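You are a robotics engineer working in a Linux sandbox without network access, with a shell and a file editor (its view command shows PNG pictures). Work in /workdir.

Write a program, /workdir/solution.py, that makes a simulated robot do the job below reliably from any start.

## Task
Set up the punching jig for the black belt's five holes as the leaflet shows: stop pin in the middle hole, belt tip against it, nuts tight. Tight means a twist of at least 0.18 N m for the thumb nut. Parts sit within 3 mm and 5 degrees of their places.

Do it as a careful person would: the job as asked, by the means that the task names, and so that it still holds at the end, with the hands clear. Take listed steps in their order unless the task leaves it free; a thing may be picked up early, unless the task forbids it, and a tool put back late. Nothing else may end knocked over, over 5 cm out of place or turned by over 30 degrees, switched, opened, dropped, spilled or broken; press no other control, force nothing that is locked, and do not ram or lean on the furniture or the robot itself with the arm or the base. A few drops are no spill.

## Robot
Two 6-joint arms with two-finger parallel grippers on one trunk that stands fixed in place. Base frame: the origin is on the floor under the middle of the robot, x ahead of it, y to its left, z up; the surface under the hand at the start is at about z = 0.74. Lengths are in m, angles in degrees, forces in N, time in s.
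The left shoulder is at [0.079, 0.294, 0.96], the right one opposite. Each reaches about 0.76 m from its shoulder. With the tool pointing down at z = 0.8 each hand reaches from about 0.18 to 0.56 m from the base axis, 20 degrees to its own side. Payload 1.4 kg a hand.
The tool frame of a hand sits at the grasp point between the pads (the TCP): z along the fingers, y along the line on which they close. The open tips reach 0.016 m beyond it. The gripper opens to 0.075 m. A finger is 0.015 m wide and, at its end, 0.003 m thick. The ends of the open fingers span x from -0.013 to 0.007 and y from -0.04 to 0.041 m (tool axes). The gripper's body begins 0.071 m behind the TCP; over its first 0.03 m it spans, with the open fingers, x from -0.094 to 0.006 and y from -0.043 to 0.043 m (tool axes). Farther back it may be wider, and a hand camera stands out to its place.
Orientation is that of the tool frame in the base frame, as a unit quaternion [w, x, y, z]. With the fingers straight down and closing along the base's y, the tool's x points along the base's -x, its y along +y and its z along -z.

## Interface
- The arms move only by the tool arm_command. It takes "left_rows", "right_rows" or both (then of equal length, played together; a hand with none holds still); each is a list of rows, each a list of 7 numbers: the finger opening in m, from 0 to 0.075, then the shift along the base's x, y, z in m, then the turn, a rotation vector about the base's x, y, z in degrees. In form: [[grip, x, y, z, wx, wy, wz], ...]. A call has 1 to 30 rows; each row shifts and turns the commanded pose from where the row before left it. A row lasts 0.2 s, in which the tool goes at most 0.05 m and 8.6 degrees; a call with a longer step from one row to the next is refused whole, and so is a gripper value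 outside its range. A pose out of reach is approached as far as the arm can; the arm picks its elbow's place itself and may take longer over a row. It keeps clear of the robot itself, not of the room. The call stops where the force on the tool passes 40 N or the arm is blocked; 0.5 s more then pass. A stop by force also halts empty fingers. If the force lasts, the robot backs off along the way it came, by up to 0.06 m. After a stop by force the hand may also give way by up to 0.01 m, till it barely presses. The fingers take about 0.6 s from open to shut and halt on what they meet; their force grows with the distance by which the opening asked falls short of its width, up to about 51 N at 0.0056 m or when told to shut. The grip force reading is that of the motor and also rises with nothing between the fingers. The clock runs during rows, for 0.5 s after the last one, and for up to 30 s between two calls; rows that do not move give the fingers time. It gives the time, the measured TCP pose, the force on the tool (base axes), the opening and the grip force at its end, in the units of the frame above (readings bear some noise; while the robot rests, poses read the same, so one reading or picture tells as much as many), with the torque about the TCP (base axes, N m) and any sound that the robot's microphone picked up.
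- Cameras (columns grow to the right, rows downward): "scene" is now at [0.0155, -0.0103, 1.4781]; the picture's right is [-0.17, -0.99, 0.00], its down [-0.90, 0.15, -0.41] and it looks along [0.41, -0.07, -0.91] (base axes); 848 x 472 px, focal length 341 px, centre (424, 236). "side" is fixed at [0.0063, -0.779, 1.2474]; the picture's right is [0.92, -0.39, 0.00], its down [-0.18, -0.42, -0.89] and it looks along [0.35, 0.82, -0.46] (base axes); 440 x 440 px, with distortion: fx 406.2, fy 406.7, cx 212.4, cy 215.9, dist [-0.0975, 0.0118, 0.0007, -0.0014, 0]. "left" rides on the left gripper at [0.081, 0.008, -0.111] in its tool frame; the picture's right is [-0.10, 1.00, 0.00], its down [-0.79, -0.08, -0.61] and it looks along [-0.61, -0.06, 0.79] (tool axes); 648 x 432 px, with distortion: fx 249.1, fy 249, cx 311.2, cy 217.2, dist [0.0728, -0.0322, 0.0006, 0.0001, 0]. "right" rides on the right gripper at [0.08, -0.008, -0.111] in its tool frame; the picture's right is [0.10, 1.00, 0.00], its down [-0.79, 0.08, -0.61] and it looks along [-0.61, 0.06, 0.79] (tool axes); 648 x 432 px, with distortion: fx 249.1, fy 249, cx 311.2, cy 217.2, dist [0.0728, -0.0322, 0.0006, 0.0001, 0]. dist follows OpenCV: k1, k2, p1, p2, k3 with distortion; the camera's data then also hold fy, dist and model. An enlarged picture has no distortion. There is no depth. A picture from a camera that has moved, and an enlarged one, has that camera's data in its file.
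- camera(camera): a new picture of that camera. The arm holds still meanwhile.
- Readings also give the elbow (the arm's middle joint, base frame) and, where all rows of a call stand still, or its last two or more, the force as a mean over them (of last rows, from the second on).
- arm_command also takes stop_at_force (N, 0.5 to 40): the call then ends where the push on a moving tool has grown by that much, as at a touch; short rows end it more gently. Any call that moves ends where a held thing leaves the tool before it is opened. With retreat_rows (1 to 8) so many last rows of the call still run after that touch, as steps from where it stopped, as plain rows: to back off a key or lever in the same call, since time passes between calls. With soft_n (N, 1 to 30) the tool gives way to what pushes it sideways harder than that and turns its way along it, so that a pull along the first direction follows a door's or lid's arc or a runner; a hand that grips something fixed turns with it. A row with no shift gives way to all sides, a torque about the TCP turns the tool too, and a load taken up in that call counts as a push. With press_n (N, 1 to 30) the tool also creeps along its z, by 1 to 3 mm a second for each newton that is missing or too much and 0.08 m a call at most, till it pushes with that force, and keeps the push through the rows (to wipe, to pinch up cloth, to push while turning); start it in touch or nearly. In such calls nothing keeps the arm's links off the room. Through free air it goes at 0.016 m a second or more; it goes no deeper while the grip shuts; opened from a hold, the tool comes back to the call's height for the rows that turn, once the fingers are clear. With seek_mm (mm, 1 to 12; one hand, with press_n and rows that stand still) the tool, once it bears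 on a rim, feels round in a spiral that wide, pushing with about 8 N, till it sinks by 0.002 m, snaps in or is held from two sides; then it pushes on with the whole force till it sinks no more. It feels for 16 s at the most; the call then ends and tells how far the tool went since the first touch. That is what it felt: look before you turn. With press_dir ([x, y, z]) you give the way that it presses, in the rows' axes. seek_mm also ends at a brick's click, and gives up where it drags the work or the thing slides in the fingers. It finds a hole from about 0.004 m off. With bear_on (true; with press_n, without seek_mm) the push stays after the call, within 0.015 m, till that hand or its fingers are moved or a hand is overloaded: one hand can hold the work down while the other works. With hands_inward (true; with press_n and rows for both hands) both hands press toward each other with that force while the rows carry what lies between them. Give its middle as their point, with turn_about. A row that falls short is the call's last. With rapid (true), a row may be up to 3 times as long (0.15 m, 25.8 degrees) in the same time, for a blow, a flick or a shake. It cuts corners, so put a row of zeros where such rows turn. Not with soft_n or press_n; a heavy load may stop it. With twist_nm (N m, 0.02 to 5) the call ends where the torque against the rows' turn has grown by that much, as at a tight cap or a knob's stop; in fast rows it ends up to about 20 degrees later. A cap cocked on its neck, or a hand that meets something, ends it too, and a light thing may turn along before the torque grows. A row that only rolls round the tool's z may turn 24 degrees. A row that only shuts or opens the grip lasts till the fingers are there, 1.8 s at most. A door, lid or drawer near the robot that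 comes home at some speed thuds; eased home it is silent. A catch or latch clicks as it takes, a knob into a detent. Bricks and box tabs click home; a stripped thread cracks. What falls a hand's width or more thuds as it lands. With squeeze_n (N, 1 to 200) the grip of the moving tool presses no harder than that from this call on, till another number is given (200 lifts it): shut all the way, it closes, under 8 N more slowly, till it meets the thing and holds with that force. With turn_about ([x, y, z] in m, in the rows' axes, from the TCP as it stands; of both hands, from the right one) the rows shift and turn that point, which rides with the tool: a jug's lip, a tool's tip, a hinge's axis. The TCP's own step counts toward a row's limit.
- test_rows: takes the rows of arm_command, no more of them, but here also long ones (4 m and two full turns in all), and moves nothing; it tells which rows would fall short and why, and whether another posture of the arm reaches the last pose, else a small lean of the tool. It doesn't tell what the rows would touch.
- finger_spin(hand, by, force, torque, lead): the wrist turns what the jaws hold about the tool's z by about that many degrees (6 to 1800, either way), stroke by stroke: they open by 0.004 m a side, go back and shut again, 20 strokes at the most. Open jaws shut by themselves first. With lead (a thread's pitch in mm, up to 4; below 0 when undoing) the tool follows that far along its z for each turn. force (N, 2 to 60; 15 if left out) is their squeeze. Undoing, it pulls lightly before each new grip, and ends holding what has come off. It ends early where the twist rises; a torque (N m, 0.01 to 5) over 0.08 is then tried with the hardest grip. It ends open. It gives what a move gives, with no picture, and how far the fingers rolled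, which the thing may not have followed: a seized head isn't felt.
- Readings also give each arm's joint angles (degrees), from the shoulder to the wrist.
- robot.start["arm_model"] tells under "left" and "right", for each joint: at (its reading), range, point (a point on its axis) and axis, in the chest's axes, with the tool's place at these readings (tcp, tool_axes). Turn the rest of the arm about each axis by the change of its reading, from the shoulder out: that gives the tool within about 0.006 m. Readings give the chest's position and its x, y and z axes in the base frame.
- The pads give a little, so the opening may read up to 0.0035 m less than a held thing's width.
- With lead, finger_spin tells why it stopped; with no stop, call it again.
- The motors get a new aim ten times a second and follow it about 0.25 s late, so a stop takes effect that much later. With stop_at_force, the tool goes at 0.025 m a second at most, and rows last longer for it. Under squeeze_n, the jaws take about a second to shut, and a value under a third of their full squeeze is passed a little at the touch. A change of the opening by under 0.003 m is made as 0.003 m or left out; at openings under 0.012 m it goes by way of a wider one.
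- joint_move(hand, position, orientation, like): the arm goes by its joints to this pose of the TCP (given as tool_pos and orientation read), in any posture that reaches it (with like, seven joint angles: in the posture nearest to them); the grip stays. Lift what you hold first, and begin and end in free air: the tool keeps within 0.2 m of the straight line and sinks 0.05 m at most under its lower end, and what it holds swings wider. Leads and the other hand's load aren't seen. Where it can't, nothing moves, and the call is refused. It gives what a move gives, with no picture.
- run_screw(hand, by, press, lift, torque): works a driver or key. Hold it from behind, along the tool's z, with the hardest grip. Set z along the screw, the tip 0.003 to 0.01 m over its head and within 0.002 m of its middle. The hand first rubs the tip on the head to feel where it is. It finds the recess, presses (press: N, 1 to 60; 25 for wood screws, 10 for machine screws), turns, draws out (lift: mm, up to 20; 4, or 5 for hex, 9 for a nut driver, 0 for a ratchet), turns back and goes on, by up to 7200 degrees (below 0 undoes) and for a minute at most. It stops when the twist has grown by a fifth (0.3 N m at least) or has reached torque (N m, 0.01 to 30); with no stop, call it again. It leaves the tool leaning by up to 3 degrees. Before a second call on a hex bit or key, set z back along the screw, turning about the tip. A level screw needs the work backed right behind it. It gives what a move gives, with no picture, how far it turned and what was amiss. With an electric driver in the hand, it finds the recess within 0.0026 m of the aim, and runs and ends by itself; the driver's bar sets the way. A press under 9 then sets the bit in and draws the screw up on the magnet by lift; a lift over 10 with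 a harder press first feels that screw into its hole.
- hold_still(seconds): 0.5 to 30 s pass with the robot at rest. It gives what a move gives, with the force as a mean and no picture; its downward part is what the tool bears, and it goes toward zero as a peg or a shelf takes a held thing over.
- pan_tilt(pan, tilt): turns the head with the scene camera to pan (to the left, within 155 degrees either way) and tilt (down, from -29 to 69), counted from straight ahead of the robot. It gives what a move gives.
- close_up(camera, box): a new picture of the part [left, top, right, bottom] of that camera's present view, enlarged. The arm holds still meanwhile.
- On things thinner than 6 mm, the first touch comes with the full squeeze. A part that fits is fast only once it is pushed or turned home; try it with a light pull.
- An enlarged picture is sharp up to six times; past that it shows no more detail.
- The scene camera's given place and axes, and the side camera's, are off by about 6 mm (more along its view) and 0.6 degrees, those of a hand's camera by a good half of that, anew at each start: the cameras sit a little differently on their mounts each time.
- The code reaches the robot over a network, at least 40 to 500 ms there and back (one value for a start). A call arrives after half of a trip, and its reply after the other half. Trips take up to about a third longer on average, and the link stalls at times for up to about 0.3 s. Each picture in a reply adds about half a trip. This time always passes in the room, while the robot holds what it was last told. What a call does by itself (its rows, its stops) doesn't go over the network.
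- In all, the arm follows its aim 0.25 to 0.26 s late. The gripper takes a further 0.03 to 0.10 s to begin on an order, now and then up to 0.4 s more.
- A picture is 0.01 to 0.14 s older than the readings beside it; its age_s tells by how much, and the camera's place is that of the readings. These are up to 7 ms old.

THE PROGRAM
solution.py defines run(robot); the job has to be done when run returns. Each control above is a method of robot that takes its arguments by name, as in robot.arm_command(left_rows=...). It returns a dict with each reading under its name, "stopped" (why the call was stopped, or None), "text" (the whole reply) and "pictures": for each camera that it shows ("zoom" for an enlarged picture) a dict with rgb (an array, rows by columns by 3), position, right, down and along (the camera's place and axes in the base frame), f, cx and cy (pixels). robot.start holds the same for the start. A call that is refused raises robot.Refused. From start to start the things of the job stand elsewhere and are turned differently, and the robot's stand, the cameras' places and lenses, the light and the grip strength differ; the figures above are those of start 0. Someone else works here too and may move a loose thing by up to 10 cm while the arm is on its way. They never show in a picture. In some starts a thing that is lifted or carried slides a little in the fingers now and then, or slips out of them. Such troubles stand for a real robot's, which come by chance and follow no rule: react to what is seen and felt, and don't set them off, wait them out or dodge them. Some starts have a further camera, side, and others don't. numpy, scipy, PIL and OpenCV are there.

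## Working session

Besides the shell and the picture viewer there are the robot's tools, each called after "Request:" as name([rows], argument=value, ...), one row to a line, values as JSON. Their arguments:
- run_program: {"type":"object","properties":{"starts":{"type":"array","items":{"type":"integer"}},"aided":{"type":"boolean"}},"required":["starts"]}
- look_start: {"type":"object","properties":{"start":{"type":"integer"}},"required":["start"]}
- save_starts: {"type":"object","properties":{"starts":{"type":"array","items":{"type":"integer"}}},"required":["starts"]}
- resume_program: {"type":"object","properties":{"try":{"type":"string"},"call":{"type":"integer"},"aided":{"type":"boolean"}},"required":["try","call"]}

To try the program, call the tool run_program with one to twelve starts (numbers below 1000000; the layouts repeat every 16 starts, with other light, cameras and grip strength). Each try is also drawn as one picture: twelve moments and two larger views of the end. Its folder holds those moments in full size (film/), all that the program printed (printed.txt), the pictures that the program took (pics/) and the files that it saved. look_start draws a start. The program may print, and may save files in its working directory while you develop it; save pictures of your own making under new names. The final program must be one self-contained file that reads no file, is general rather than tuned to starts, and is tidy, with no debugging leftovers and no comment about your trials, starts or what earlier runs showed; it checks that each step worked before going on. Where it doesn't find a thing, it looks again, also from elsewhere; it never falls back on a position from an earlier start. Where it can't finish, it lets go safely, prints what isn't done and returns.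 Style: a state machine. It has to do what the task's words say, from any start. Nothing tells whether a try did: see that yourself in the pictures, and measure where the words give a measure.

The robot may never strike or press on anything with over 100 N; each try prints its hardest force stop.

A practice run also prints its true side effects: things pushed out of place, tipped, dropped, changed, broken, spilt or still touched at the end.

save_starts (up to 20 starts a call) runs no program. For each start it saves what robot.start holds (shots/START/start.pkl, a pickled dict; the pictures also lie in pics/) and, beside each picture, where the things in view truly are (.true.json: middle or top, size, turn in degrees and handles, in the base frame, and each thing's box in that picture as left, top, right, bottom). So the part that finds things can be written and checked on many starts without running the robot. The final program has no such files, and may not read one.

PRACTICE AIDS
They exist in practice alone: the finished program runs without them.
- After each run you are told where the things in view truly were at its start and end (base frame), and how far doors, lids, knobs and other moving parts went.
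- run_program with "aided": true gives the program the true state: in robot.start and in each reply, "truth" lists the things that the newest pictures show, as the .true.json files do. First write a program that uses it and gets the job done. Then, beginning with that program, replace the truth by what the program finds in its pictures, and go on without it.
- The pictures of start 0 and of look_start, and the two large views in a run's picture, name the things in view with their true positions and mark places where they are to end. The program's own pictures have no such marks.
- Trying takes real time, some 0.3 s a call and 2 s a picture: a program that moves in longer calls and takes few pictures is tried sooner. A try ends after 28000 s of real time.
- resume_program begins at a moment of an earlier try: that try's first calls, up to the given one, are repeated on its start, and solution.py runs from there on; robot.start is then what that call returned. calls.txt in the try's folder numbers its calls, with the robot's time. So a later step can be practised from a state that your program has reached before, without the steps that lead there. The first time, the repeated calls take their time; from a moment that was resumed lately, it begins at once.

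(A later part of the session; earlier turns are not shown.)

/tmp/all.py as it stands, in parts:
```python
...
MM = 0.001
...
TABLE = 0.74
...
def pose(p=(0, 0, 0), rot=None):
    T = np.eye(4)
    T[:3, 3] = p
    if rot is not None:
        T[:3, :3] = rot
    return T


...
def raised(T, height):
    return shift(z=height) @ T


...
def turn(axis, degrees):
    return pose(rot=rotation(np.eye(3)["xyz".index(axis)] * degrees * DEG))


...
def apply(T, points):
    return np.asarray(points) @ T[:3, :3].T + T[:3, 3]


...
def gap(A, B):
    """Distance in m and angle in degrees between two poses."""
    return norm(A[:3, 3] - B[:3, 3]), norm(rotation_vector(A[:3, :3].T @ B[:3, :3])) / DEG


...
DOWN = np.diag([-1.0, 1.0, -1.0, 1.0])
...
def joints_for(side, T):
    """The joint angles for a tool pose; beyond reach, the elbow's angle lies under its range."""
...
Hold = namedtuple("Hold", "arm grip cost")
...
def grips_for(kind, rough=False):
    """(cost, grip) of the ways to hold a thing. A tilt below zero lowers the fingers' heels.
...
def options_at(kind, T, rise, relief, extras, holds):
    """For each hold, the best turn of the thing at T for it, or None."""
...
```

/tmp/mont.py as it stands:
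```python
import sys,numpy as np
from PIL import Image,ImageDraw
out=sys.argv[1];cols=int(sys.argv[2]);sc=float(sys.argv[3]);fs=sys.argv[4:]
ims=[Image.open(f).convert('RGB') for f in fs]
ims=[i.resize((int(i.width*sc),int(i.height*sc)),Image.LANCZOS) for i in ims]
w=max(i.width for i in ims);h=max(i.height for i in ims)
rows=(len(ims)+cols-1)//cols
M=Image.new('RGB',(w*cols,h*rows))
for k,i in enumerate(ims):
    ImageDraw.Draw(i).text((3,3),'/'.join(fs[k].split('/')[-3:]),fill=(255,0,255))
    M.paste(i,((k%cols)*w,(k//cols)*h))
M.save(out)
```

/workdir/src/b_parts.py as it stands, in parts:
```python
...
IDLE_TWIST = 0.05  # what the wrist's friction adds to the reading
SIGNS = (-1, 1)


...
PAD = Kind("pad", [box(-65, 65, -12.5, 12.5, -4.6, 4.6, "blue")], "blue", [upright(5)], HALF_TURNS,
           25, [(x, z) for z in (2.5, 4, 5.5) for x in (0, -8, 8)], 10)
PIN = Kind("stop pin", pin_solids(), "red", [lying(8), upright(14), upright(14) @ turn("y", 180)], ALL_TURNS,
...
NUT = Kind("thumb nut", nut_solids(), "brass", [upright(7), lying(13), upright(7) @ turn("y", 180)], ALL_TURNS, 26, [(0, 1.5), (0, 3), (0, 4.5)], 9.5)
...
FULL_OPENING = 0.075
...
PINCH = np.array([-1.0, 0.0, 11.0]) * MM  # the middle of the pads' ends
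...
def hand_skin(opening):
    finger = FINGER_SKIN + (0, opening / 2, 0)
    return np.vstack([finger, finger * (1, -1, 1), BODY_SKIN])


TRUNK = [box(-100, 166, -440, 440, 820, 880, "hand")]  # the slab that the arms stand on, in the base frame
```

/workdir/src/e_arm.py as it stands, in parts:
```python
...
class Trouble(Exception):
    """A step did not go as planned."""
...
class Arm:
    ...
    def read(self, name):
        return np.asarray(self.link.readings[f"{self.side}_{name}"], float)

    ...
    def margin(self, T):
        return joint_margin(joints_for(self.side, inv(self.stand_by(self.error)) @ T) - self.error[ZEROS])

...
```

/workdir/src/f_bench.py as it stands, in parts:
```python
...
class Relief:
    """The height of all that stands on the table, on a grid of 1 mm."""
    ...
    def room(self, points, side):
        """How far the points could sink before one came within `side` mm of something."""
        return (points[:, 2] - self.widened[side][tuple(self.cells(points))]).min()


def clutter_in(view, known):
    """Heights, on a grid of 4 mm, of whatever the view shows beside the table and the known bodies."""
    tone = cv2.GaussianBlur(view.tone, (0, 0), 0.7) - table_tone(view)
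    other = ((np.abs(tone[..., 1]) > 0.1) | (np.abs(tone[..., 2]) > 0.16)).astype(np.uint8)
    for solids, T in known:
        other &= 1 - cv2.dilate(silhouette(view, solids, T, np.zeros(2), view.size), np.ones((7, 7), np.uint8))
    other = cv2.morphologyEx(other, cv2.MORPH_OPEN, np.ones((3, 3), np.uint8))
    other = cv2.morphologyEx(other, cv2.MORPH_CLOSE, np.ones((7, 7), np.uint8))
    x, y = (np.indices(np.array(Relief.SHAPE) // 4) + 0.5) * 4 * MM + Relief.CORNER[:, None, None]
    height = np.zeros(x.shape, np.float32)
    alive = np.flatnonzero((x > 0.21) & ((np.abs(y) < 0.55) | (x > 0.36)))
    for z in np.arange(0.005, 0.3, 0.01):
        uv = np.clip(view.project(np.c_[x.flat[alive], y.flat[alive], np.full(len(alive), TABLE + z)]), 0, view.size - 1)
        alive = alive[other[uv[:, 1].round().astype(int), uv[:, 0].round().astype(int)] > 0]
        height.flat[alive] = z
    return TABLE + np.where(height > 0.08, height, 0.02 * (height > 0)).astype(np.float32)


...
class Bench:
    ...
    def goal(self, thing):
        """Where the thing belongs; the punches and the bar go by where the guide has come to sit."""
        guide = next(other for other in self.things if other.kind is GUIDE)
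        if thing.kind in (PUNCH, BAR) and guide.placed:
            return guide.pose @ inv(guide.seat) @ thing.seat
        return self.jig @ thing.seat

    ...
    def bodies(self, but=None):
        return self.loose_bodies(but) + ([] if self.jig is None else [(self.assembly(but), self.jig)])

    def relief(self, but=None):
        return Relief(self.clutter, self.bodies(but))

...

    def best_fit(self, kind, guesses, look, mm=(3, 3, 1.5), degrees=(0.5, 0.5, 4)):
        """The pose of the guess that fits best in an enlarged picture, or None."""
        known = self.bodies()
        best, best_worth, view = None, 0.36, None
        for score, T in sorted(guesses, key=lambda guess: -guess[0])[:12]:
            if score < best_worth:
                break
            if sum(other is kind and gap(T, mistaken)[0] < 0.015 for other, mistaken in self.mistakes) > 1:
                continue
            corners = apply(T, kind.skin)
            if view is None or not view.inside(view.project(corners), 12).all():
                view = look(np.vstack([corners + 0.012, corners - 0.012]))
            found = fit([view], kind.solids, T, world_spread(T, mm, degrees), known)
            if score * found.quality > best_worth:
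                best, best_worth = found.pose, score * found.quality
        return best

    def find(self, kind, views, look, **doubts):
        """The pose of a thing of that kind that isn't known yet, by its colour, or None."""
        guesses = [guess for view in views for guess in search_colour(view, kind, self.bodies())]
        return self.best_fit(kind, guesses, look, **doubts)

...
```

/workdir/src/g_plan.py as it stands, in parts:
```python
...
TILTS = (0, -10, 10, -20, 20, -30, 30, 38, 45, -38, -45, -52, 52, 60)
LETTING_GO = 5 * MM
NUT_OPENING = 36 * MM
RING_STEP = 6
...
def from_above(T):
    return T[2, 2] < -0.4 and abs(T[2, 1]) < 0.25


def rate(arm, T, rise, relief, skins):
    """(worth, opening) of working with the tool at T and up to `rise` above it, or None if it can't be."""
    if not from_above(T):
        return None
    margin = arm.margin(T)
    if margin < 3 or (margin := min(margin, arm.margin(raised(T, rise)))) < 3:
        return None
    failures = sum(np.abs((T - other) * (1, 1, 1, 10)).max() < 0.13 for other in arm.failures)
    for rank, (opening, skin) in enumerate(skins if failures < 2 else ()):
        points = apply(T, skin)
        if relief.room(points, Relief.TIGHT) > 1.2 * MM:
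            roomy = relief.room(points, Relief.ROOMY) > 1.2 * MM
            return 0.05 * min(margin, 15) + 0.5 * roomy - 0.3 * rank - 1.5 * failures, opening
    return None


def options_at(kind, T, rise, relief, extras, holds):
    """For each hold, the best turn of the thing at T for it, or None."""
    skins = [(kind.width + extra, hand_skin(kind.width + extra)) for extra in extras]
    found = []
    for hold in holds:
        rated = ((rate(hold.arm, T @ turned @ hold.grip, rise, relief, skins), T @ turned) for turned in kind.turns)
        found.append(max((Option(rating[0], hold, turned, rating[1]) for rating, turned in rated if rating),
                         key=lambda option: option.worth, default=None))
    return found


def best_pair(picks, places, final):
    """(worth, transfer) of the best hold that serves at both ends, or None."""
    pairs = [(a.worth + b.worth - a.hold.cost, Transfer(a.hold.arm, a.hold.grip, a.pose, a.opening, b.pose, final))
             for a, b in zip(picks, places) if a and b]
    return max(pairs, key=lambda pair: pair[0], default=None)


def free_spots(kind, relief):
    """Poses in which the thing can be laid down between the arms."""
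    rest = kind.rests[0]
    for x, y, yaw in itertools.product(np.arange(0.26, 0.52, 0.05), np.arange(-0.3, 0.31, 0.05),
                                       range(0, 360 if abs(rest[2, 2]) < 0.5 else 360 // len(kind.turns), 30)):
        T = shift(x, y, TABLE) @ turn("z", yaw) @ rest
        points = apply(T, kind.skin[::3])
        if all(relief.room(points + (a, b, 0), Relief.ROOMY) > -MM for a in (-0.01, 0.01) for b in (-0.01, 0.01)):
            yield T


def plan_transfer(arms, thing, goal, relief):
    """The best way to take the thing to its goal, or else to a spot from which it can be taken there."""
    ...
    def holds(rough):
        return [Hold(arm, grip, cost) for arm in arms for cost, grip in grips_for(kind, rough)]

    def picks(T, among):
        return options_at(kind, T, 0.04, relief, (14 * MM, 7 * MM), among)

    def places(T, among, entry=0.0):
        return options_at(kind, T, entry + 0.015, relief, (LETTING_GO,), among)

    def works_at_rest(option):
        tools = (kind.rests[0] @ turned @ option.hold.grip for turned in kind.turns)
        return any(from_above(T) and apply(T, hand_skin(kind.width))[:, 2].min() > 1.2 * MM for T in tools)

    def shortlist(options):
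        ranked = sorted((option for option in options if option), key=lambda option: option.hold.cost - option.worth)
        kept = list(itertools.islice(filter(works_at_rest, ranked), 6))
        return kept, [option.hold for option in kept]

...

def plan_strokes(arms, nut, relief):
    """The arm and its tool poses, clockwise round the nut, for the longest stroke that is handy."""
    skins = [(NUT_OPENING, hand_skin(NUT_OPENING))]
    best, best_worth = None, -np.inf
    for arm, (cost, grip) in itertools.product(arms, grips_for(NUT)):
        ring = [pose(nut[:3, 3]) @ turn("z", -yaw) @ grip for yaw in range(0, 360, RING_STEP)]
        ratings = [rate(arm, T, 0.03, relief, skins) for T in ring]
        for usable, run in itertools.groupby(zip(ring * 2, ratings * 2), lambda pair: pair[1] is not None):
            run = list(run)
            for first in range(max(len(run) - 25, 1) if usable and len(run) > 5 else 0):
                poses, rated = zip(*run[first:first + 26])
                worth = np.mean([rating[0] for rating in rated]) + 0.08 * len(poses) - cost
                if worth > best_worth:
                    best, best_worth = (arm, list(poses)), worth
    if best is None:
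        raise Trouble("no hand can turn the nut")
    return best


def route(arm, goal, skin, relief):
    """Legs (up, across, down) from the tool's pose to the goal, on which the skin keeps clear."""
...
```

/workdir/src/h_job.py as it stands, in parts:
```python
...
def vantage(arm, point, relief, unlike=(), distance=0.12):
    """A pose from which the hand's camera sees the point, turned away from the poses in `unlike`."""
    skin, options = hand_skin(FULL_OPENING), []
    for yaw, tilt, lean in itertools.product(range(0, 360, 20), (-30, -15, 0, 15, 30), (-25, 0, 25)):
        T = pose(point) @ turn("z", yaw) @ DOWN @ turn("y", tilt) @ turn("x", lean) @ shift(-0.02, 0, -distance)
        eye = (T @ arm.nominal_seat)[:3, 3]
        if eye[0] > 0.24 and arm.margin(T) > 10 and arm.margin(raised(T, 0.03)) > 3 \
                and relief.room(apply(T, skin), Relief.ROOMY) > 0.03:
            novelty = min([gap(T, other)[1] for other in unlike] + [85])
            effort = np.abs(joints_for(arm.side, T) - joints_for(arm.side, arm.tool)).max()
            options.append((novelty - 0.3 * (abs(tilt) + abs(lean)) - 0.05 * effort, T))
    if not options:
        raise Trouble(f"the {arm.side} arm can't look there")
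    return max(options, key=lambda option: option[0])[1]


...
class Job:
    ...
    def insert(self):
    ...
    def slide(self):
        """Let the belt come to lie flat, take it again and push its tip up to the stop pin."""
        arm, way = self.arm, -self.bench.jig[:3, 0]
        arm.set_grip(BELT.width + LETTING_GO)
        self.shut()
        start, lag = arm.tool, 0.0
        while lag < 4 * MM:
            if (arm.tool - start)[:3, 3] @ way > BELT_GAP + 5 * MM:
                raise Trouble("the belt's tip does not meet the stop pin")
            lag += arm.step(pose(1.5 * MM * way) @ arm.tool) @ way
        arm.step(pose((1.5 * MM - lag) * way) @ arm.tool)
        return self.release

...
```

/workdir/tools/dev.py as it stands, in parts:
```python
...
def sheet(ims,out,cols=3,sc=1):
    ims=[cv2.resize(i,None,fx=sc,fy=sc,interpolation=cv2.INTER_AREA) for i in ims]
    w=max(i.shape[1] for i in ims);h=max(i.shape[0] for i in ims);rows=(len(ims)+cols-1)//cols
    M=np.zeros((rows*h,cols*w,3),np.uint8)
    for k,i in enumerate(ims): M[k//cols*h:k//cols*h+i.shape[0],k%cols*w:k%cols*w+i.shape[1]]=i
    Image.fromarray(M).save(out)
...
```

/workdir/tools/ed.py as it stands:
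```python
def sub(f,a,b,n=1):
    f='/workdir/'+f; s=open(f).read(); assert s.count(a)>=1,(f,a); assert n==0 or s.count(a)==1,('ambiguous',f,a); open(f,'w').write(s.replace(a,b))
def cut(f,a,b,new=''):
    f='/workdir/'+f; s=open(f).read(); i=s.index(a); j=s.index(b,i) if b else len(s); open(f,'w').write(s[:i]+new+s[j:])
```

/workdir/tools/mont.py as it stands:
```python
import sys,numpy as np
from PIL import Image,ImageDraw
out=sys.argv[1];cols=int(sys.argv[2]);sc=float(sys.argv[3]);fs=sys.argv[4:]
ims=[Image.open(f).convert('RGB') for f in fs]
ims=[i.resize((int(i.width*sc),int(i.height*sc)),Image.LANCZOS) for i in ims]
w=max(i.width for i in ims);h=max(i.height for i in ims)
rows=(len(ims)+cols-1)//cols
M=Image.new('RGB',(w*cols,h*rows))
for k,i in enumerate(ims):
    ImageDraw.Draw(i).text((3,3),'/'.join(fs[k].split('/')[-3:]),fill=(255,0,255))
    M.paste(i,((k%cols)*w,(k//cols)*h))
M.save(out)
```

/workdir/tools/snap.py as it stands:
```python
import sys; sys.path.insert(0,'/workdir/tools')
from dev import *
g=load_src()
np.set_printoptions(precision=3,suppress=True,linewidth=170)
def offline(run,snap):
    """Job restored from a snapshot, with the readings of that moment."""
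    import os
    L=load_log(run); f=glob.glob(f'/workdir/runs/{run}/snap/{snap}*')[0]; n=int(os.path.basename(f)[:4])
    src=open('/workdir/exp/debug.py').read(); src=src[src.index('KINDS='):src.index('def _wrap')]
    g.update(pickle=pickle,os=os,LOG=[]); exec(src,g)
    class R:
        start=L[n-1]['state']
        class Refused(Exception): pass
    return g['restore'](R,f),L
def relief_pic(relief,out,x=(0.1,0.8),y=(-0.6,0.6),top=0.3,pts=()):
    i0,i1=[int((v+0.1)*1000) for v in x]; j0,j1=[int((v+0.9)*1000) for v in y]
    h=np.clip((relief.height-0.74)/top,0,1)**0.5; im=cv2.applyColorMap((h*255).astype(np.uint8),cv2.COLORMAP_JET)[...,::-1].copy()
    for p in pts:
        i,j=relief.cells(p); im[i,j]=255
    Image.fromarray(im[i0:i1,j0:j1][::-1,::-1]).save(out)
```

```bash
cd /workdir && python - <<'EOF'
import re,glob
for f in sorted(glob.glob('runs/01[67]_start*/debug.txt')):
    L=open(f).read().split('\n')
    for i,l in enumerate(L):
        if '== slide' in l:
            x=0;out=[]
            for m in L[i+1:]:
                if ' step ' not in m: break
                v=[[float(a) for a in s.split()] for s in re.findall(r'\[([^\]]*)\]',m)]
                x+=v[0][1]-v[1][1]; out.append('%.1f/%.1f'%(x,v[2][1]))
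            s=next((m for m in L[i:i+25] if 'sits' in m),'')
            print(f[5:-10],' '.join(out),s[s.find('sits'):][:32])
EOF
ls runs/017_start13/fits | grep -E "^(09[4-6]|1[23][0-9])_belt"
```

```text
016_start13 1.5/-0.5 2.0/-0.5 3.7/-0.5 4.4/-1.4 6.5/-0.3 8.3/-1.0 9.3/-2.2 9.9/-3.1 10.4/-3.3 10.5/-4.0 9.7/-0.3 
016_start2 1.5/-0.9 2.2/-1.0 4.0/-0.7 5.3/-0.5 5.7/-3.4 5.8/-3.7 6.0/-4.0 5.2/-0.8 sits [ 0.27 -0.08 -1.2   0.    0
017_start0 0.8/-0.5 2.6/-1.3 4.1/0.8 5.0/-1.2 7.1/-1.5 8.3/-1.9 8.6/-2.9 9.0/-3.3 9.5/-3.1 9.1/-0.3 sits [0.24 0.16 0.   0.   0.   0
017_start10 0.9/-1.0 2.6/-1.6 3.7/-1.1 4.7/-1.9 7.0/-1.3 9.0/-0.5 9.8/-2.8 10.0/-2.9 10.2/-3.2 10.5/-4.1 8.9/-0.8 sits [-1.51 -0.25  0.    0.    0
017_start13 2.0/-0.7 3.9/-0.8 4.8/-0.1 6.2/-0.8 8.2/-1.5 9.0/-0.6 10.1/-2.0 10.8/-1.3 11.3/-2.5 
017_start13 1.8/-1.2 2.7/-1.6 3.3/-2.3 5.1/-1.7 7.1/-1.5 7.4/-1.8 9.8/-0.5 10.4/-2.4 11.7/-2.9 
017_start13 0.9/-0.7 2.3/-0.4 3.1/-0.7 5.4/-1.2 6.7/-1.0 8.3/-0.5 9.6/-0.7 10.3/-1.3 10.8/-2.0 11.2/-2.7 
017_start13 1.6/-0.7 3.2/-0.9 5.2/0.5 6.4/-0.8 6.9/-0.3 9.1/-1.5 10.7/-1.0 11.2/-3.2 
017_start13 2.1/-0.1 2.6/-2.5 4.1/-0.3 6.2/-1.4 7.0/-1.7 8.6/-1.9 10.4/-0.5 11.6/-1.1 
017_start13 1.7/1.2 3.0/-1.8 5.4/-0.5 6.6/-0.2 7.6/-0.6 8.9/-0.2 9.8/-0.3 11.3/-0.8 
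017_start13 1.0/-0.9 2.3/-0.7 4.7/-0.5 5.4/-1.5 7.2/-0.6 8.6/-1.5 9.1/-1.8 9.5/-3.8 10.1/-2.5 10.2/-3.5 9.6/-1.5 sits [-1.41  0.18  0.    0.    0
017_start4 1.0/-1.9 2.5/-2.1 4.3/0.0 5.7/-2.4 7.1/-1.9 8.7/-1.7 9.6/-1.8 10.1/-3.3 10.5/-3.6 10.8/-4.0 9.6/-1.2 sits [1.11 0.3  0.   0.   0.   0
094_belt.jpg
096_belt.jpg
120_belt.jpg
122_belt.jpg
128_belt.jpg
129_belt.jpg
134_belt.jpg
135_belt.jpg
136_belt.jpg
137_belt.jpg
138_belt.jpg
```

```bash
cd /workdir && tail -14 runs/017_start0/debug.txt | cut -c1-120; f=runs/017_start13/debug.txt; sed -n 700,742p $f | cut -c1-150; ls runs/017_start0/fits | tail -12 | tr '\n' ' '
```

```text
928 == plan striking bar t=1510
928 == finish None t=1510
929   fit 208 S pad q0.22 15 [ 0.32 -0.    0.07 -0.01  0.    0.01]
929   fit 209 S pin q0.88 137 [ 0.06  0.41  0.11 -0.15 -0.4   0.  ]
929   fit 210 S belt q0.71 167 [ 0.95  1.01 -0.41  0.72  0.15  0.09]
929   fit 211 S guide q0.76 305 [-0.31  0.45 -0.35  0.07  0.03 -0.09]
929   fit 212 S nut q0.82 124 [ 0.84  0.06  0.18 -0.24  0.18  0.  ]
929   fit 213 S nut q0.72 199 [ 0.03 -0.11 -0.03 -0.23  0.28  0.  ]
929   fit 214 S punch q0.66 10 [0.01 0.21 0.   0.01 0.   0.  ]
929   fit 215 S punch q0.99 10 [ 0.02  0.48 -0.   -0.05  0.   -0.  ]
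929   fit 216 S punch q0.93 10 [0.07 0.8  0.   0.01 0.   0.  ]
929   fit 217 S punch q0.91 10 [ 0.1   0.62  0.   -0.    0.    0.  ]
929   fit 218 S punch q0.92 9 [ 0.13  0.59 -0.   -0.02  0.    0.  ]
929   fit 219 S bar q0.88 115 [-0.05 -1.18 -0.8   0.25 -0.76  0.06]
762   settle 0 calls, left [-0.12 -0.09 -0.55 -0.3  -0.15  0.41]
762 == stroke thumb nut t=1014
764    grip 0.0245 50.0 stopped in row 19 (right hand): the torque grew by the amount asked; the commanded pose is now the measured one Tz -0.06
764 == tighten thumb nut t=1020
765     step [0.05 0.19 0.  ] short [0.05 0.08 0.12] F [-5.  -2.4  0.2] T [ 0.09 -0.1   0.17]
766     step [0.06 0.19 0.  ] short [-0.08  0.38  0.15] F [-4.6 -3.2  0. ] T [ 0.01 -0.12  0.18]
767     step [0.05 0.18 0.  ] short [ 0.02  0.07 -0.34] F [ 0.1 -0.2  0.1] T [-0.16  0.05  0.21]
768     step [0.05 0.18 0.  ] short [ 0.02 -0.33 -0.31] F [3.6 1.6 1.2] T [0.   0.11 0.12]
769     step [0.07 0.18 0.  ] short [0.04 0.17 0.24] F [-1.9 -1.4  0.3] T [-0.07  0.12  0.25]
770     step [0.07 0.18 0.  ] short [ 0.04  0.06 -0.07] F [ 2.8  1.2 -0.4] T [-0.08  0.15  0.22]
771     step [0.08 0.18 0.  ] short [ 0.05 -0.14  0.11] F [-1.1 -1.  -0.1] T [-0.15  0.14  0.26]
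772     step [0.09 0.18 0.  ] short [ 0.06 -0.63  0.16] F [-2.2 -2.1 -0.7] T [ 0.13 -0.04  0.35]
773     step [0.12 0.18 0.  ] short [-0.11  0.27 -0.06] F [-2.6 -1.7  0.2] T [-0.12  0.24  0.36]
773    twist 0.3178017118004212 height -3.249375818392686e-05
773 == regrip thumb nut t=1029
777   settle 2 calls, left [-0.22 -0.19 -0.36 -0.22  0.04 -0.22]
777 == stroke thumb nut t=1037
779    grip 0.0243 50.5 stopped in row 2 (right hand): the torque grew by the amount asked; the commanded pose is now the measured one Tz -0.23
779 == tighten thumb nut t=1039
780     step [-0.15  0.02  0.  ] short [ 0.06 -0.19 -0.21] F [ 4.2  1.5 -0.6] T [-0.01  0.14  0.14]
781     step [-0.14  0.03  0.  ] short [0.07 0.11 0.23] F [-6.  -2.1 -0.1] T [-0.04  0.01  0.28]
782     step [-0.14  0.04  0.  ] short [-0.22  0.21 -0.24] F [-3.3 -1.9 -0.2] T [ 0.09 -0.16  0.32]
783     step [-0.15  0.03  0.  ] short [-0.13  0.42 -0.16] F [-1.5 -0.6  0.1] T [ 0.03 -0.24  0.34]
784     step [-0.16  0.04  0.  ] short [ 0.06  0.11 -0.24] F [3.2 1.7 0.1] T [-0.05 -0.16  0.29]
785     step [-0.16  0.04  0.  ] short [ 0.06 -0.09  0.17] F [-4.9 -3.4  0.7] T [ 0.03 -0.23  0.44]
786     step [-0.16  0.05  0.  ] short [-0.03  0.02 -0.37] F [ 5.1  1.7 -0.6] T [-0.06 -0.02  0.39]
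787     step [ 0.16 -0.05  0.  ] short [0.05 0.16 0.29] F [-3.6 -0.7 -0.5] T [-0.02 -0.04  0.08]
791   fit 175 H jig q0.80 560 [-0.57  0.73 -0.45  0.01  0.02 -0.04]
792   fit 176 H nut q0.71 248 [ 0.23  0.49 -0.78 -0.29  0.4  -0.  ]
792    twist 0.36040336613321367 height -0.0008102253979082041
792 == survey thumb nut t=1051
796   settle 1 calls, left [-0.39 -0.63  0.06 -0.2   0.09  0.28]
799   fit 177 S nut q0.00 0 [0. 0. 0. 0. 0. 0.]
799 == plan thumb nut t=1062
799    TROUBLE no way was found to take the thumb nut to its place
799 == recover thumb nut t=1062
799 == survey thumb nut t=1062
803   fit 180 S nut q0.77 178 [ 0.18 -0.3  -0.41  0.06  0.08 -0.  ]
804   fit 181 S nut q0.18 188 [-7.81  3.45 -1.38 -0.03 -0.04 -0.  ]
804 == plan thumb nut t=1062
804    TROUBLE no way was found to take the thumb nut to its place
804 == recover thumb nut t=1062
804 == survey thumb nut t=1062
208_pad.jpg 209_pin.jpg 210_belt.jpg 211_guide.jpg 212_nut.jpg 213_nut.jpg 214_punch.jpg 215_punch.jpg 216_punch.jpg 217_punch.jpg 218_punch.jpg 219_bar.jpg 
```

```bash
cd /workdir && cat > /tmp/b.py <<'EOF'
import sys; sys.path.insert(0,'/workdir/tools')
from snap import *
j,L=offline('017_start13','0799_plan'); globals().update(g)
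t=j.bench.things[5]; rel=j.bench.relief(t)
print(t.pose[:3,3],t.pose[2,2],j.bench.goal(t)[:3,3],j.bench.things[4].pose[:3,3])
for a in j.arms: print(a.error[:24], len(a.failures))
H=[Hold(a,gr,c) for a in j.arms for c,gr in grips_for(NUT)]
o=options_at(NUT,t.pose,0.04,rel,(.014,.007),H); e=options_at(NUT,j.bench.goal(t),.025,rel,(.005,),H)
for h,a,b in zip(H,o,e):
    if a or b: print(h.arm.side,round(h.cost,2),'%.0f'%np.degrees(np.arctan2(-h.grip[2,0],-h.grip[2,2])),a and round(a.worth,2),b and round(b.worth,2))
for a in j.arms:
  for tilt in (0,20,30,38,45):
    gr=pose(NUT.pinches[1])@DOWN@turn('y',-tilt)@pose(-PINCH); G=j.bench.goal(t)
    print(a.side,tilt,[(y,int(min(a.margin(T),a.margin(raised(T,.025)))),int(1e3*rel.room(apply(T,hand_skin(.031)),1))) for y in range(0,360,15) for T in [G@turn('z',y)@gr] if a.margin(T)>0])
relief_pic(j.bench.relief(),'/tmp/m.png')
EOF
python /tmp/b.py | cut -c1-260
```

```text
[ 0.322 -0.434  0.746] -1.0 [ 0.463 -0.177  0.799] [ 0.524 -0.057  0.798]
[ 0.65   0.09   0.05   2.577  0.153 -4.006  0.     0.121  0.821  4.291 12.583  0.     1.802  0.879 -1.366  0.107 -0.111 -0.341  5.592 -3.271 -2.141  0.022 -0.035  0.158] 0
[  0.274  -1.075  -0.946  -1.827  -0.352  -0.839   0.      2.715   1.704   4.839   6.425   0.     -0.775   0.112   4.577  -0.212   0.1    -0.299 -11.551  -0.194   0.827
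  -0.033  -0.047  -0.079] 2
left 0.88 38 None 1.25
left 1.02 45 None 1.25
left 0.88 52 None 1.25
left 0.72 60 None 1.25
left 1.0 38 None 1.25
left 1.14 45 None 1.25
left 1.0 52 None 1.25
left 0.84 60 None 1.25
right 0.0 -0 None 1.25
right 0.2 -10 None 1.25
right 0.2 10 None 1.25
right 0.4 -20 None 1.25
right 0.4 20 None 1.25
right 0.12 -0 None 1.25
right 0.32 -10 None 1.25
right 0.32 10 None 1.25
right 0.52 -20 None 1.25
right 0.52 20 None 1.25
right 0.72 -30 None 1.25
right 0.72 30 None 1.25
right 0.88 38 None 1.25
right 1.02 45 None 1.25
right 0.88 -38 None 1.25
right 1.02 -45 None 1.25
right 0.88 -52 None 1.25
right 0.88 52 None 1.25
right 0.72 60 None 1.25
right 0.24 -0 None 1.25
right 0.44 -10 None 1.25
right 0.44 10 None 1.25
right 0.64 -20 None 1.25
right 0.64 20 None 1.25
right 0.84 -30 None 1.25
right 0.84 30 None 1.25
right 1.0 38 None 1.25
right 1.14 45 None 1.25
right 1.0 -38 None 1.25
right 1.14 -45 None 1.25
right 1.0 -52 None 1.25
right 1.0 52 None 1.25
right 0.84 60 None 1.25
left 0 []
left 20 []
left 30 []
left 38 [(0, -6, 1), (15, 11, 1), (30, 19, 1), (45, 21, 1), (60, 14, 1), (75, 2, 1)]
left 45 [(0, 15, 1), (15, 34, 1), (30, 45, 1), (45, 47, 1), (60, 39, 1), (75, 21, 1), (90, 0, 1)]
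right 0 [(0, 17, 4), (15, 27, 4), (30, 25, 4), (45, 23, 4), (60, 22, 4), (75, 20, 4), (90, 19, 4), (105, 19, 4), (120, 19, 4), (135, 20, 4), (150, 21, 4), (165, 23, 4), (180, 25, 4), (195, 27, 4), (210, 17, 4), (225, 2, 4), (345, 1, 4)]
right 20 [(0, 8, 2), (15, 23, 2), (30, 32, 2), (45, 39, 2), (60, 45, 2), (75, 50, 2), (90, 53, 2), (105, 54, 2), (120, 53, 2), (135, 50, 2), (150, 46, 2), (165, 40, 2), (180, 33, 2), (195, 24, 2), (210, 8, 2)]
right 30 [(0, 2, 2), (15, 18, 2), (30, 34, 2), (45, 46, 2), (60, 54, 2), (75, 49, 2), (90, 46, 2), (105, 45, 2), (120, 46, 2), (135, 49, 2), (150, 54, 2), (165, 48, 2), (180, 36, 2), (195, 19, 2), (210, 3, 2)]
right 38 [(15, 14, 1), (30, 32, 1), (45, 50, 1), (60, 48, 1), (75, 41, 1), (90, 37, 1), (105, 36, 1), (120, 37, 1), (135, 40, 1), (150, 46, 1), (165, 50, 1), (180, 33, 1), (195, 15, 1)]
right 45 [(15, 9, 1), (30, 29, 1), (45, 43, 1), (60, 42, 1), (75, 34, 1), (90, 29, 1), (105, 28, 1), (120, 29, 1), (135, 33, 1), (150, 41, 1), (165, 43, 1), (180, 31, 1), (195, 10, 1)]
```

```bash
cd /workdir && grep "S nut" runs/017_start13/debug.txt | head -12 | cut -c1-90; python tools/mont.py /tmp/m.png 2 1 $(ls runs/017_start13/fits/*nut* | head -6)
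```

```text
18   fit 14 S nut q0.69 157 [-0.23 -0.32 -0.33 -0.01  0.05  0.  ]
19   fit 15 S nut q0.77 188 [ 0.52 -0.2   0.02 -0.01  0.04 -0.  ]
20   fit 16 S nut q0.78 189 [ 0.02  0.39 -0.05 -0.01  0.    0.01]
21   fit 17 S nut q0.73 178 [ 0.11 -0.22 -0.42  0.03  0.05 -0.  ]
22   fit 18 S nut q0.70 157 [-0.01 -0.25 -0.17 -0.02  0.03 -0.  ]
22   fit 19 S nut q0.80 189 [-0.01  0.49  0.02 -0.01 -0.    0.01]
23   fit 20 S nut q0.58 186 [ 0.98 -1.15  0.03  0.05  0.03  1.11]
23   fit 21 S nut q0.58 180 [ 0.96 -0.81  0.    0.03  0.03  0.39]
24   fit 22 S nut q0.56 183 [ 0.88  0.09 -0.05  0.01  0.05  0.32]
24   fit 23 S nut q0.57 183 [ 0.91  0.05 -0.05  0.01  0.05  0.31]
24   fit 24 S nut q0.55 169 [ 1.82 -0.22  0.05 -0.    0.02 -2.28]
24   fit 25 S nut q0.46 187 [ 1.35 -0.46  0.12  0.02  0.02  1.65]
```

View /tmp/m.png

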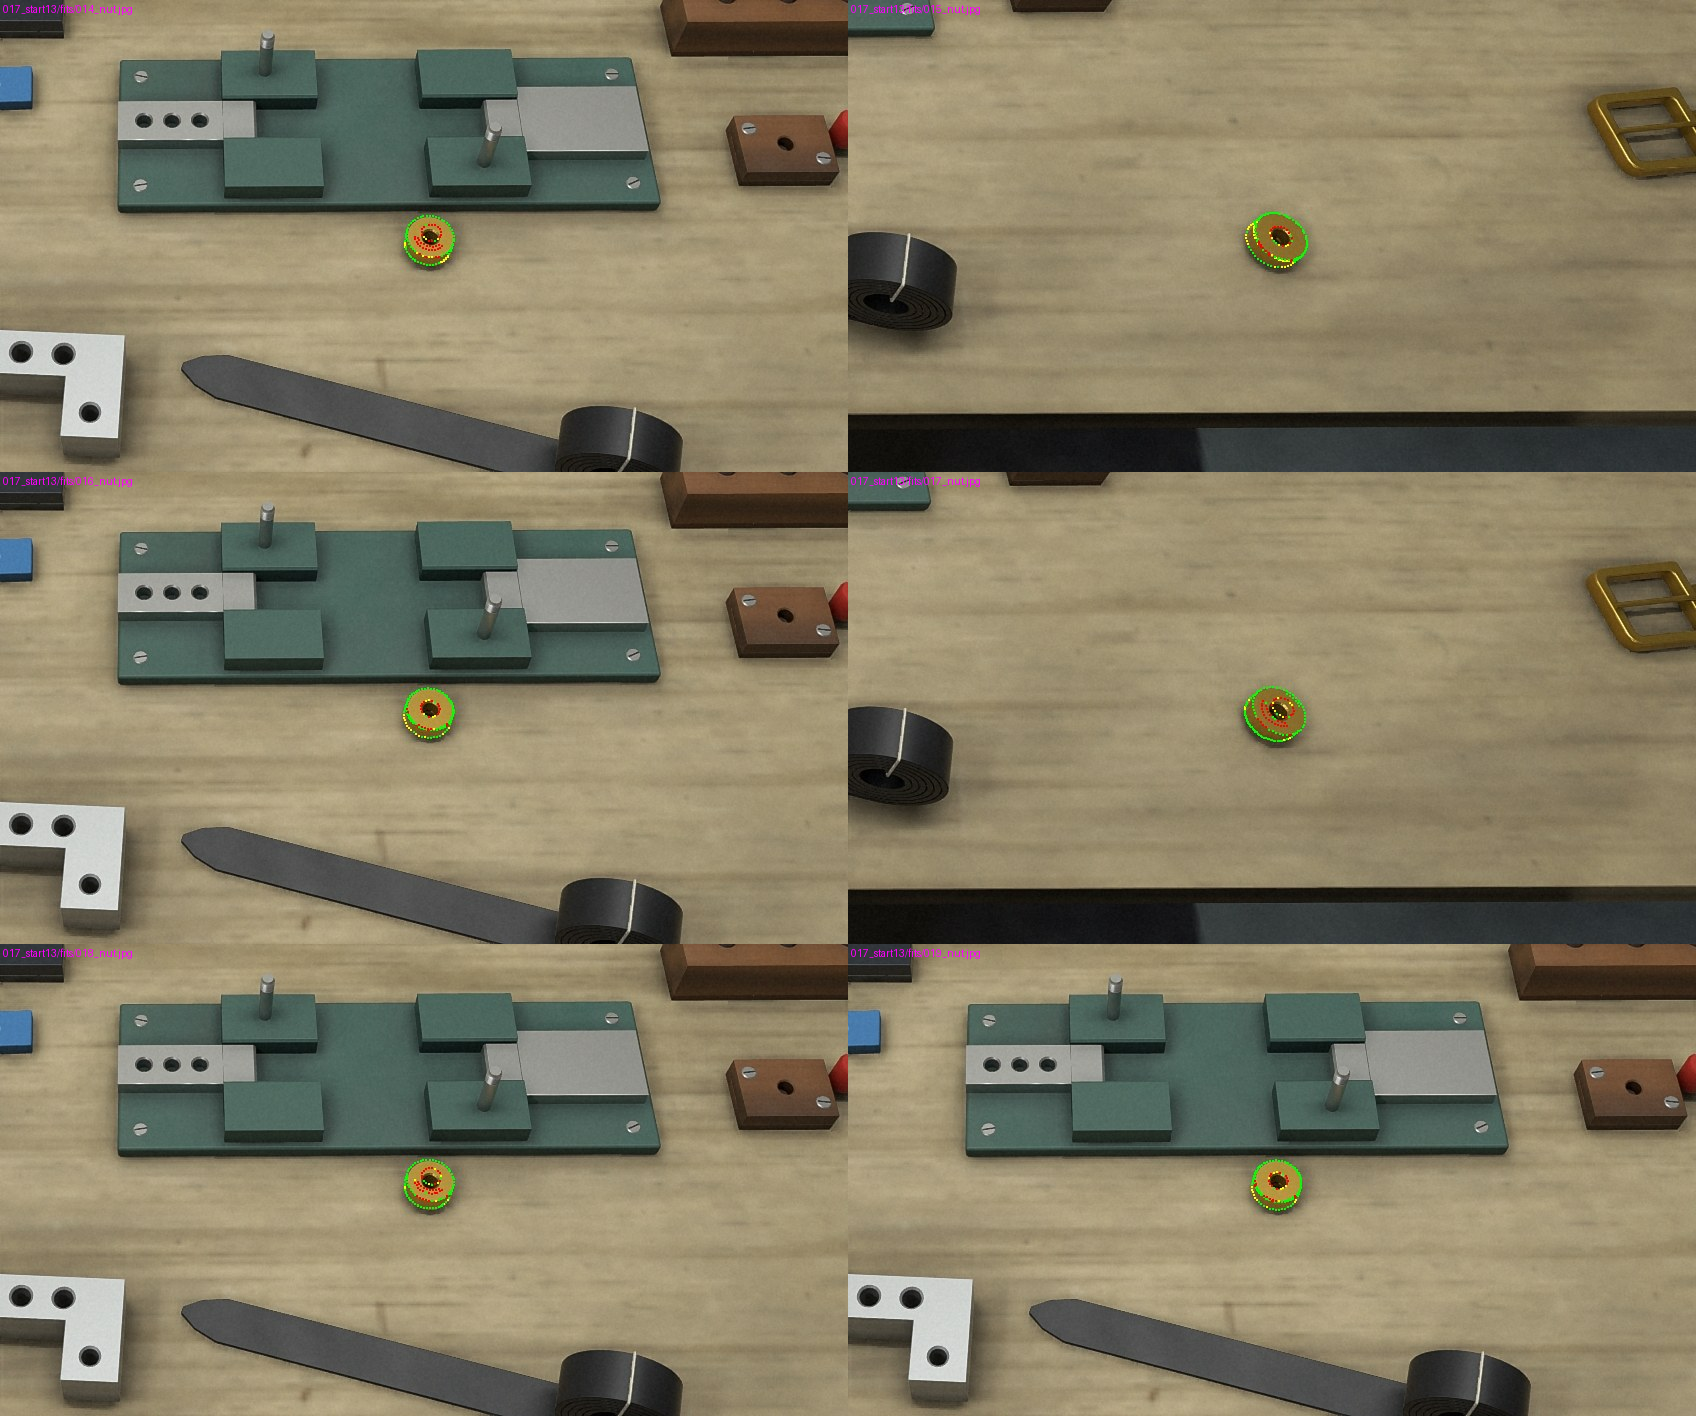

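```bash
cd /workdir
python - <<'EOF'
import sys; sys.path.insert(0,'tools')
from ed import *
# leaflet
sub('src/f_bench.py','''    return TABLE + np.where(height > 0.08, height, 0.02 * (height > 0)).astype(np.float32)
''','''    height = np.where(height > 0.08, height, 0.02 * (height > 0))
    for board in boards_in((height > 0.08) & (x < 0.8)):
        height = np.where(board, np.minimum(0.02 + 4 * MM * EASEL_SLOPE * np.cumsum(board, axis=0), 0.3), height)
    return (TABLE + height).astype(np.float32)


def boards_in(tall):
    """Masks of the tall patches that are so wide as to be leaflets, which lean back on their easels."""
    count, labels, patches, _ = cv2.connectedComponentsWithStats(cv2.dilate(tall.astype(np.uint8), np.ones((1, 13))))
    for k in range(1, count):
        if patches[k, cv2.CC_STAT_WIDTH] * 4 * MM > 0.35:
            hull = cv2.convexHull(cv2.findNonZero((tall & (labels == k)).astype(np.uint8)))
            yield cv2.fillConvexPoly(np.zeros(tall.shape, np.uint8), hull, 1)
''')
sub('src/b_parts.py','SIGNS = (-1, 1)\n','EASEL_SLOPE = 2.4  # a leaflet rises no more steeply than this\nSIGNS = (-1, 1)\n')
sub('src/b_parts.py','[(x, z) for z in (2.5, 4, 5.5) for x in (0, -8, 8)], 10)','[(x, z) for z in (2.5, 4, 5.5) for x in (0, -8, 8)] + [(x, z) for z in (2.5, 5) for x in (-40, 40)], 10)')
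sub('src/b_parts.py','''TRUNK = [''','''OPEN_HAND = hand_skin(FULL_OPENING)
TRUNK = [''')
for f in ('src/h_job.py',): sub(f,'hand_skin(FULL_OPENING)','OPEN_HAND',0)
sub('src/h_job.py','''    skin, options = OPEN_HAND, []''','''    options = []''')
sub('src/h_job.py','relief.room(apply(T, skin), Relief.ROOMY) > 0.03','relief.room(apply(T, OPEN_HAND), Relief.ROOMY) > 0.03')
# mistakes and upside down
cut('src/f_bench.py','        known = self.bodies()\n        best, best_worth, view','            corners = apply(T, kind.skin)','''        known = self.bodies()
        best, best_worth, view = None, 0.36, None
        guesses = [(score * self.trust(kind, T), T) for score, T in guesses]
        for score, T in sorted(guesses, key=lambda guess: -guess[0])[:12]:
            if score < best_worth:
                break
''')
sub('src/f_bench.py','''    def best_fit(self''','''    def trust(self, kind, T):
        """Less than 1 for a pose that is upside down, or like one that a hand's camera has refuted."""
        refuted = sum(other is kind and gap(T, wrong)[0] < 0.015 and T[:3, 2] @ wrong[:3, 2] > 0.7
                      for other, wrong in self.mistakes)
        return 0.8 ** (refuted + (T[2, 2] < -0.5))

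    def best_fit(self''')
# planner
cut('src/g_plan.py','    failures = sum(','def options_at','''    failures = sum(np.abs((T - other) * (1, 1, 1, 10)).max() < 0.13 for other in arm.failures)
    for rank, (opening, skin) in enumerate(skins if failures < 2 else ()):
        points = apply(T, skin)
        if relief.room(points, Relief.TIGHT) > 1.2 * MM:
            if relief.room(apply(raised(T, HOVER), OPEN_HAND), Relief.ROOMY) < 3 * MM:
                return None
            roomy = relief.room(points, Relief.ROOMY) > 1.2 * MM
            return 0.05 * min(margin, 15) + 0.5 * roomy - 0.3 * rank - 1.5 * failures, opening
    return None


''')
sub('src/g_plan.py','LETTING_GO = 5 * MM\n','HOVER = 0.04  # from this height over its work the hand is wide open\nLETTING_GO = 5 * MM\n')
sub('src/g_plan.py','''def free_spots(kind, relief):
    """Poses in which the thing can be laid down between the arms."""
    rest = kind.rests[0]
''','''def free_spots(kind, rest, relief):
    """Poses in which the thing can be laid down between the arms."""
''')
cut('src/g_plan.py','    def works_at_rest','def plan_strokes','''    def shortlist(options, rest):
        def works_at_rest(option):
            tools = (rest @ turned @ option.hold.grip for turned in kind.turns)
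            return any(from_above(T) and apply(T, hand_skin(kind.width))[:, 2].min() > 1.2 * MM for T in tools)

        ranked = sorted((option for option in options if option), key=lambda option: option.hold.cost - option.worth)
        return list(itertools.islice(filter(works_at_rest, ranked), 6))

    def relays(starts, ends, rest):
        for spot in free_spots(kind, rest, relief) if starts and ends else ():
            down = best_pair(starts, places(spot, [option.hold for option in starts]), False)
            up = down and best_pair(picks(spot, [option.hold for option in ends]), ends, True)
            if up:
                yield down[0] + up[0] - gap(spot, thing.pose)[0], down[1]

    at_goal = places(goal, holds(False), kind.entry)
    best = best_pair(picks(thing.pose, holds(False)), at_goal, True)
    at_source = [] if best else picks(thing.pose, holds(True))
    for rest in kind.rests:
        best = best or max(relays(shortlist(at_source, rest), shortlist(at_goal, rest), rest),
                           key=lambda pair: pair[0], default=None)
    if best is None:
        raise Trouble(f"no way was found to take the {kind.name} to its place")
    return best[1]


''')
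sub('src/g_plan.py','options_at(kind, T, 0.04, relief','options_at(kind, T, HOVER, relief')
sub('src/h_job.py','BELT_GAP + 5 * MM','BELT_GAP + 10 * MM')
EOF
cat > /tmp/b.py <<'EOF'
import sys,time; sys.path.insert(0,'/workdir/tools')
from snap import *
ims=[]
for run,sn,k in (('017_start15','0068_plan',0),('017_start3','0173_plan',1),('017_start6',None,1),('017_start13','0799_plan',5),('017_start10','0522_plan',5),('017_start0',None,0)):
    sn=sn or sorted(x for x in os.listdir(f'runs/{run}/snap') if 'plan' in x)[k][:9]
    j,L=offline(run,sn); globals().update(g); b=j.bench
    b.clutter=clutter_in(b.whole,b.bodies()); t=b.things[k]; t0=time.time()
    relief_pic(b.relief(),'/tmp/r.png',y=(-0.7,0.7)); ims.append(np.array(Image.open('/tmp/r.png')))
    try:
      for n in range(3):
        p=plan_transfer(j.arms,t,b.goal(t),b.relief(t)); print(run,t.kind.name,p.arm.side,'tilt %.0f'%np.degrees(np.arctan2(-p.grip[2,0],-p.grip[2,2])),apply(p.grip,PINCH)*1e3,p.final,joints_for(p.arm.side,p.source@p.grip).round(),p.target[2,2].round(),'%.0fs'%(time.time()-t0))
        route(p.arm,raised(p.source@p.grip,.046),OPEN_HAND,b.relief()); t.pose=p.target
        if p.final: break
    except Trouble as e: print(run,e)
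sheet(ims,'/tmp/m.png',3,0.45)
EOF
python /tmp/b.py
```

```text
017_start15 no way was found to take the pad to its place
017_start3 stop pin right tilt -0 [0. 0. 3.] True [10. 63. 57. 60. -0. 65.] 1.0 8s
017_start6 stop pin right tilt -0 [0. 0. 3.] True [16. 62. 59. 59. -0. 74.] 1.0 5s
017_start13 no way was found to take the thumb nut to its place
017_start10 thumb nut right tilt -30 [0. 0. 3.] True [ 14.  39. 126.  45.   7. -13.] 1.0 5s
017_start0 pad left tilt -0 [-8.   0.   2.5] True [ -7.  48.  88.  43.  -0. -44.] 1.0 2s
```

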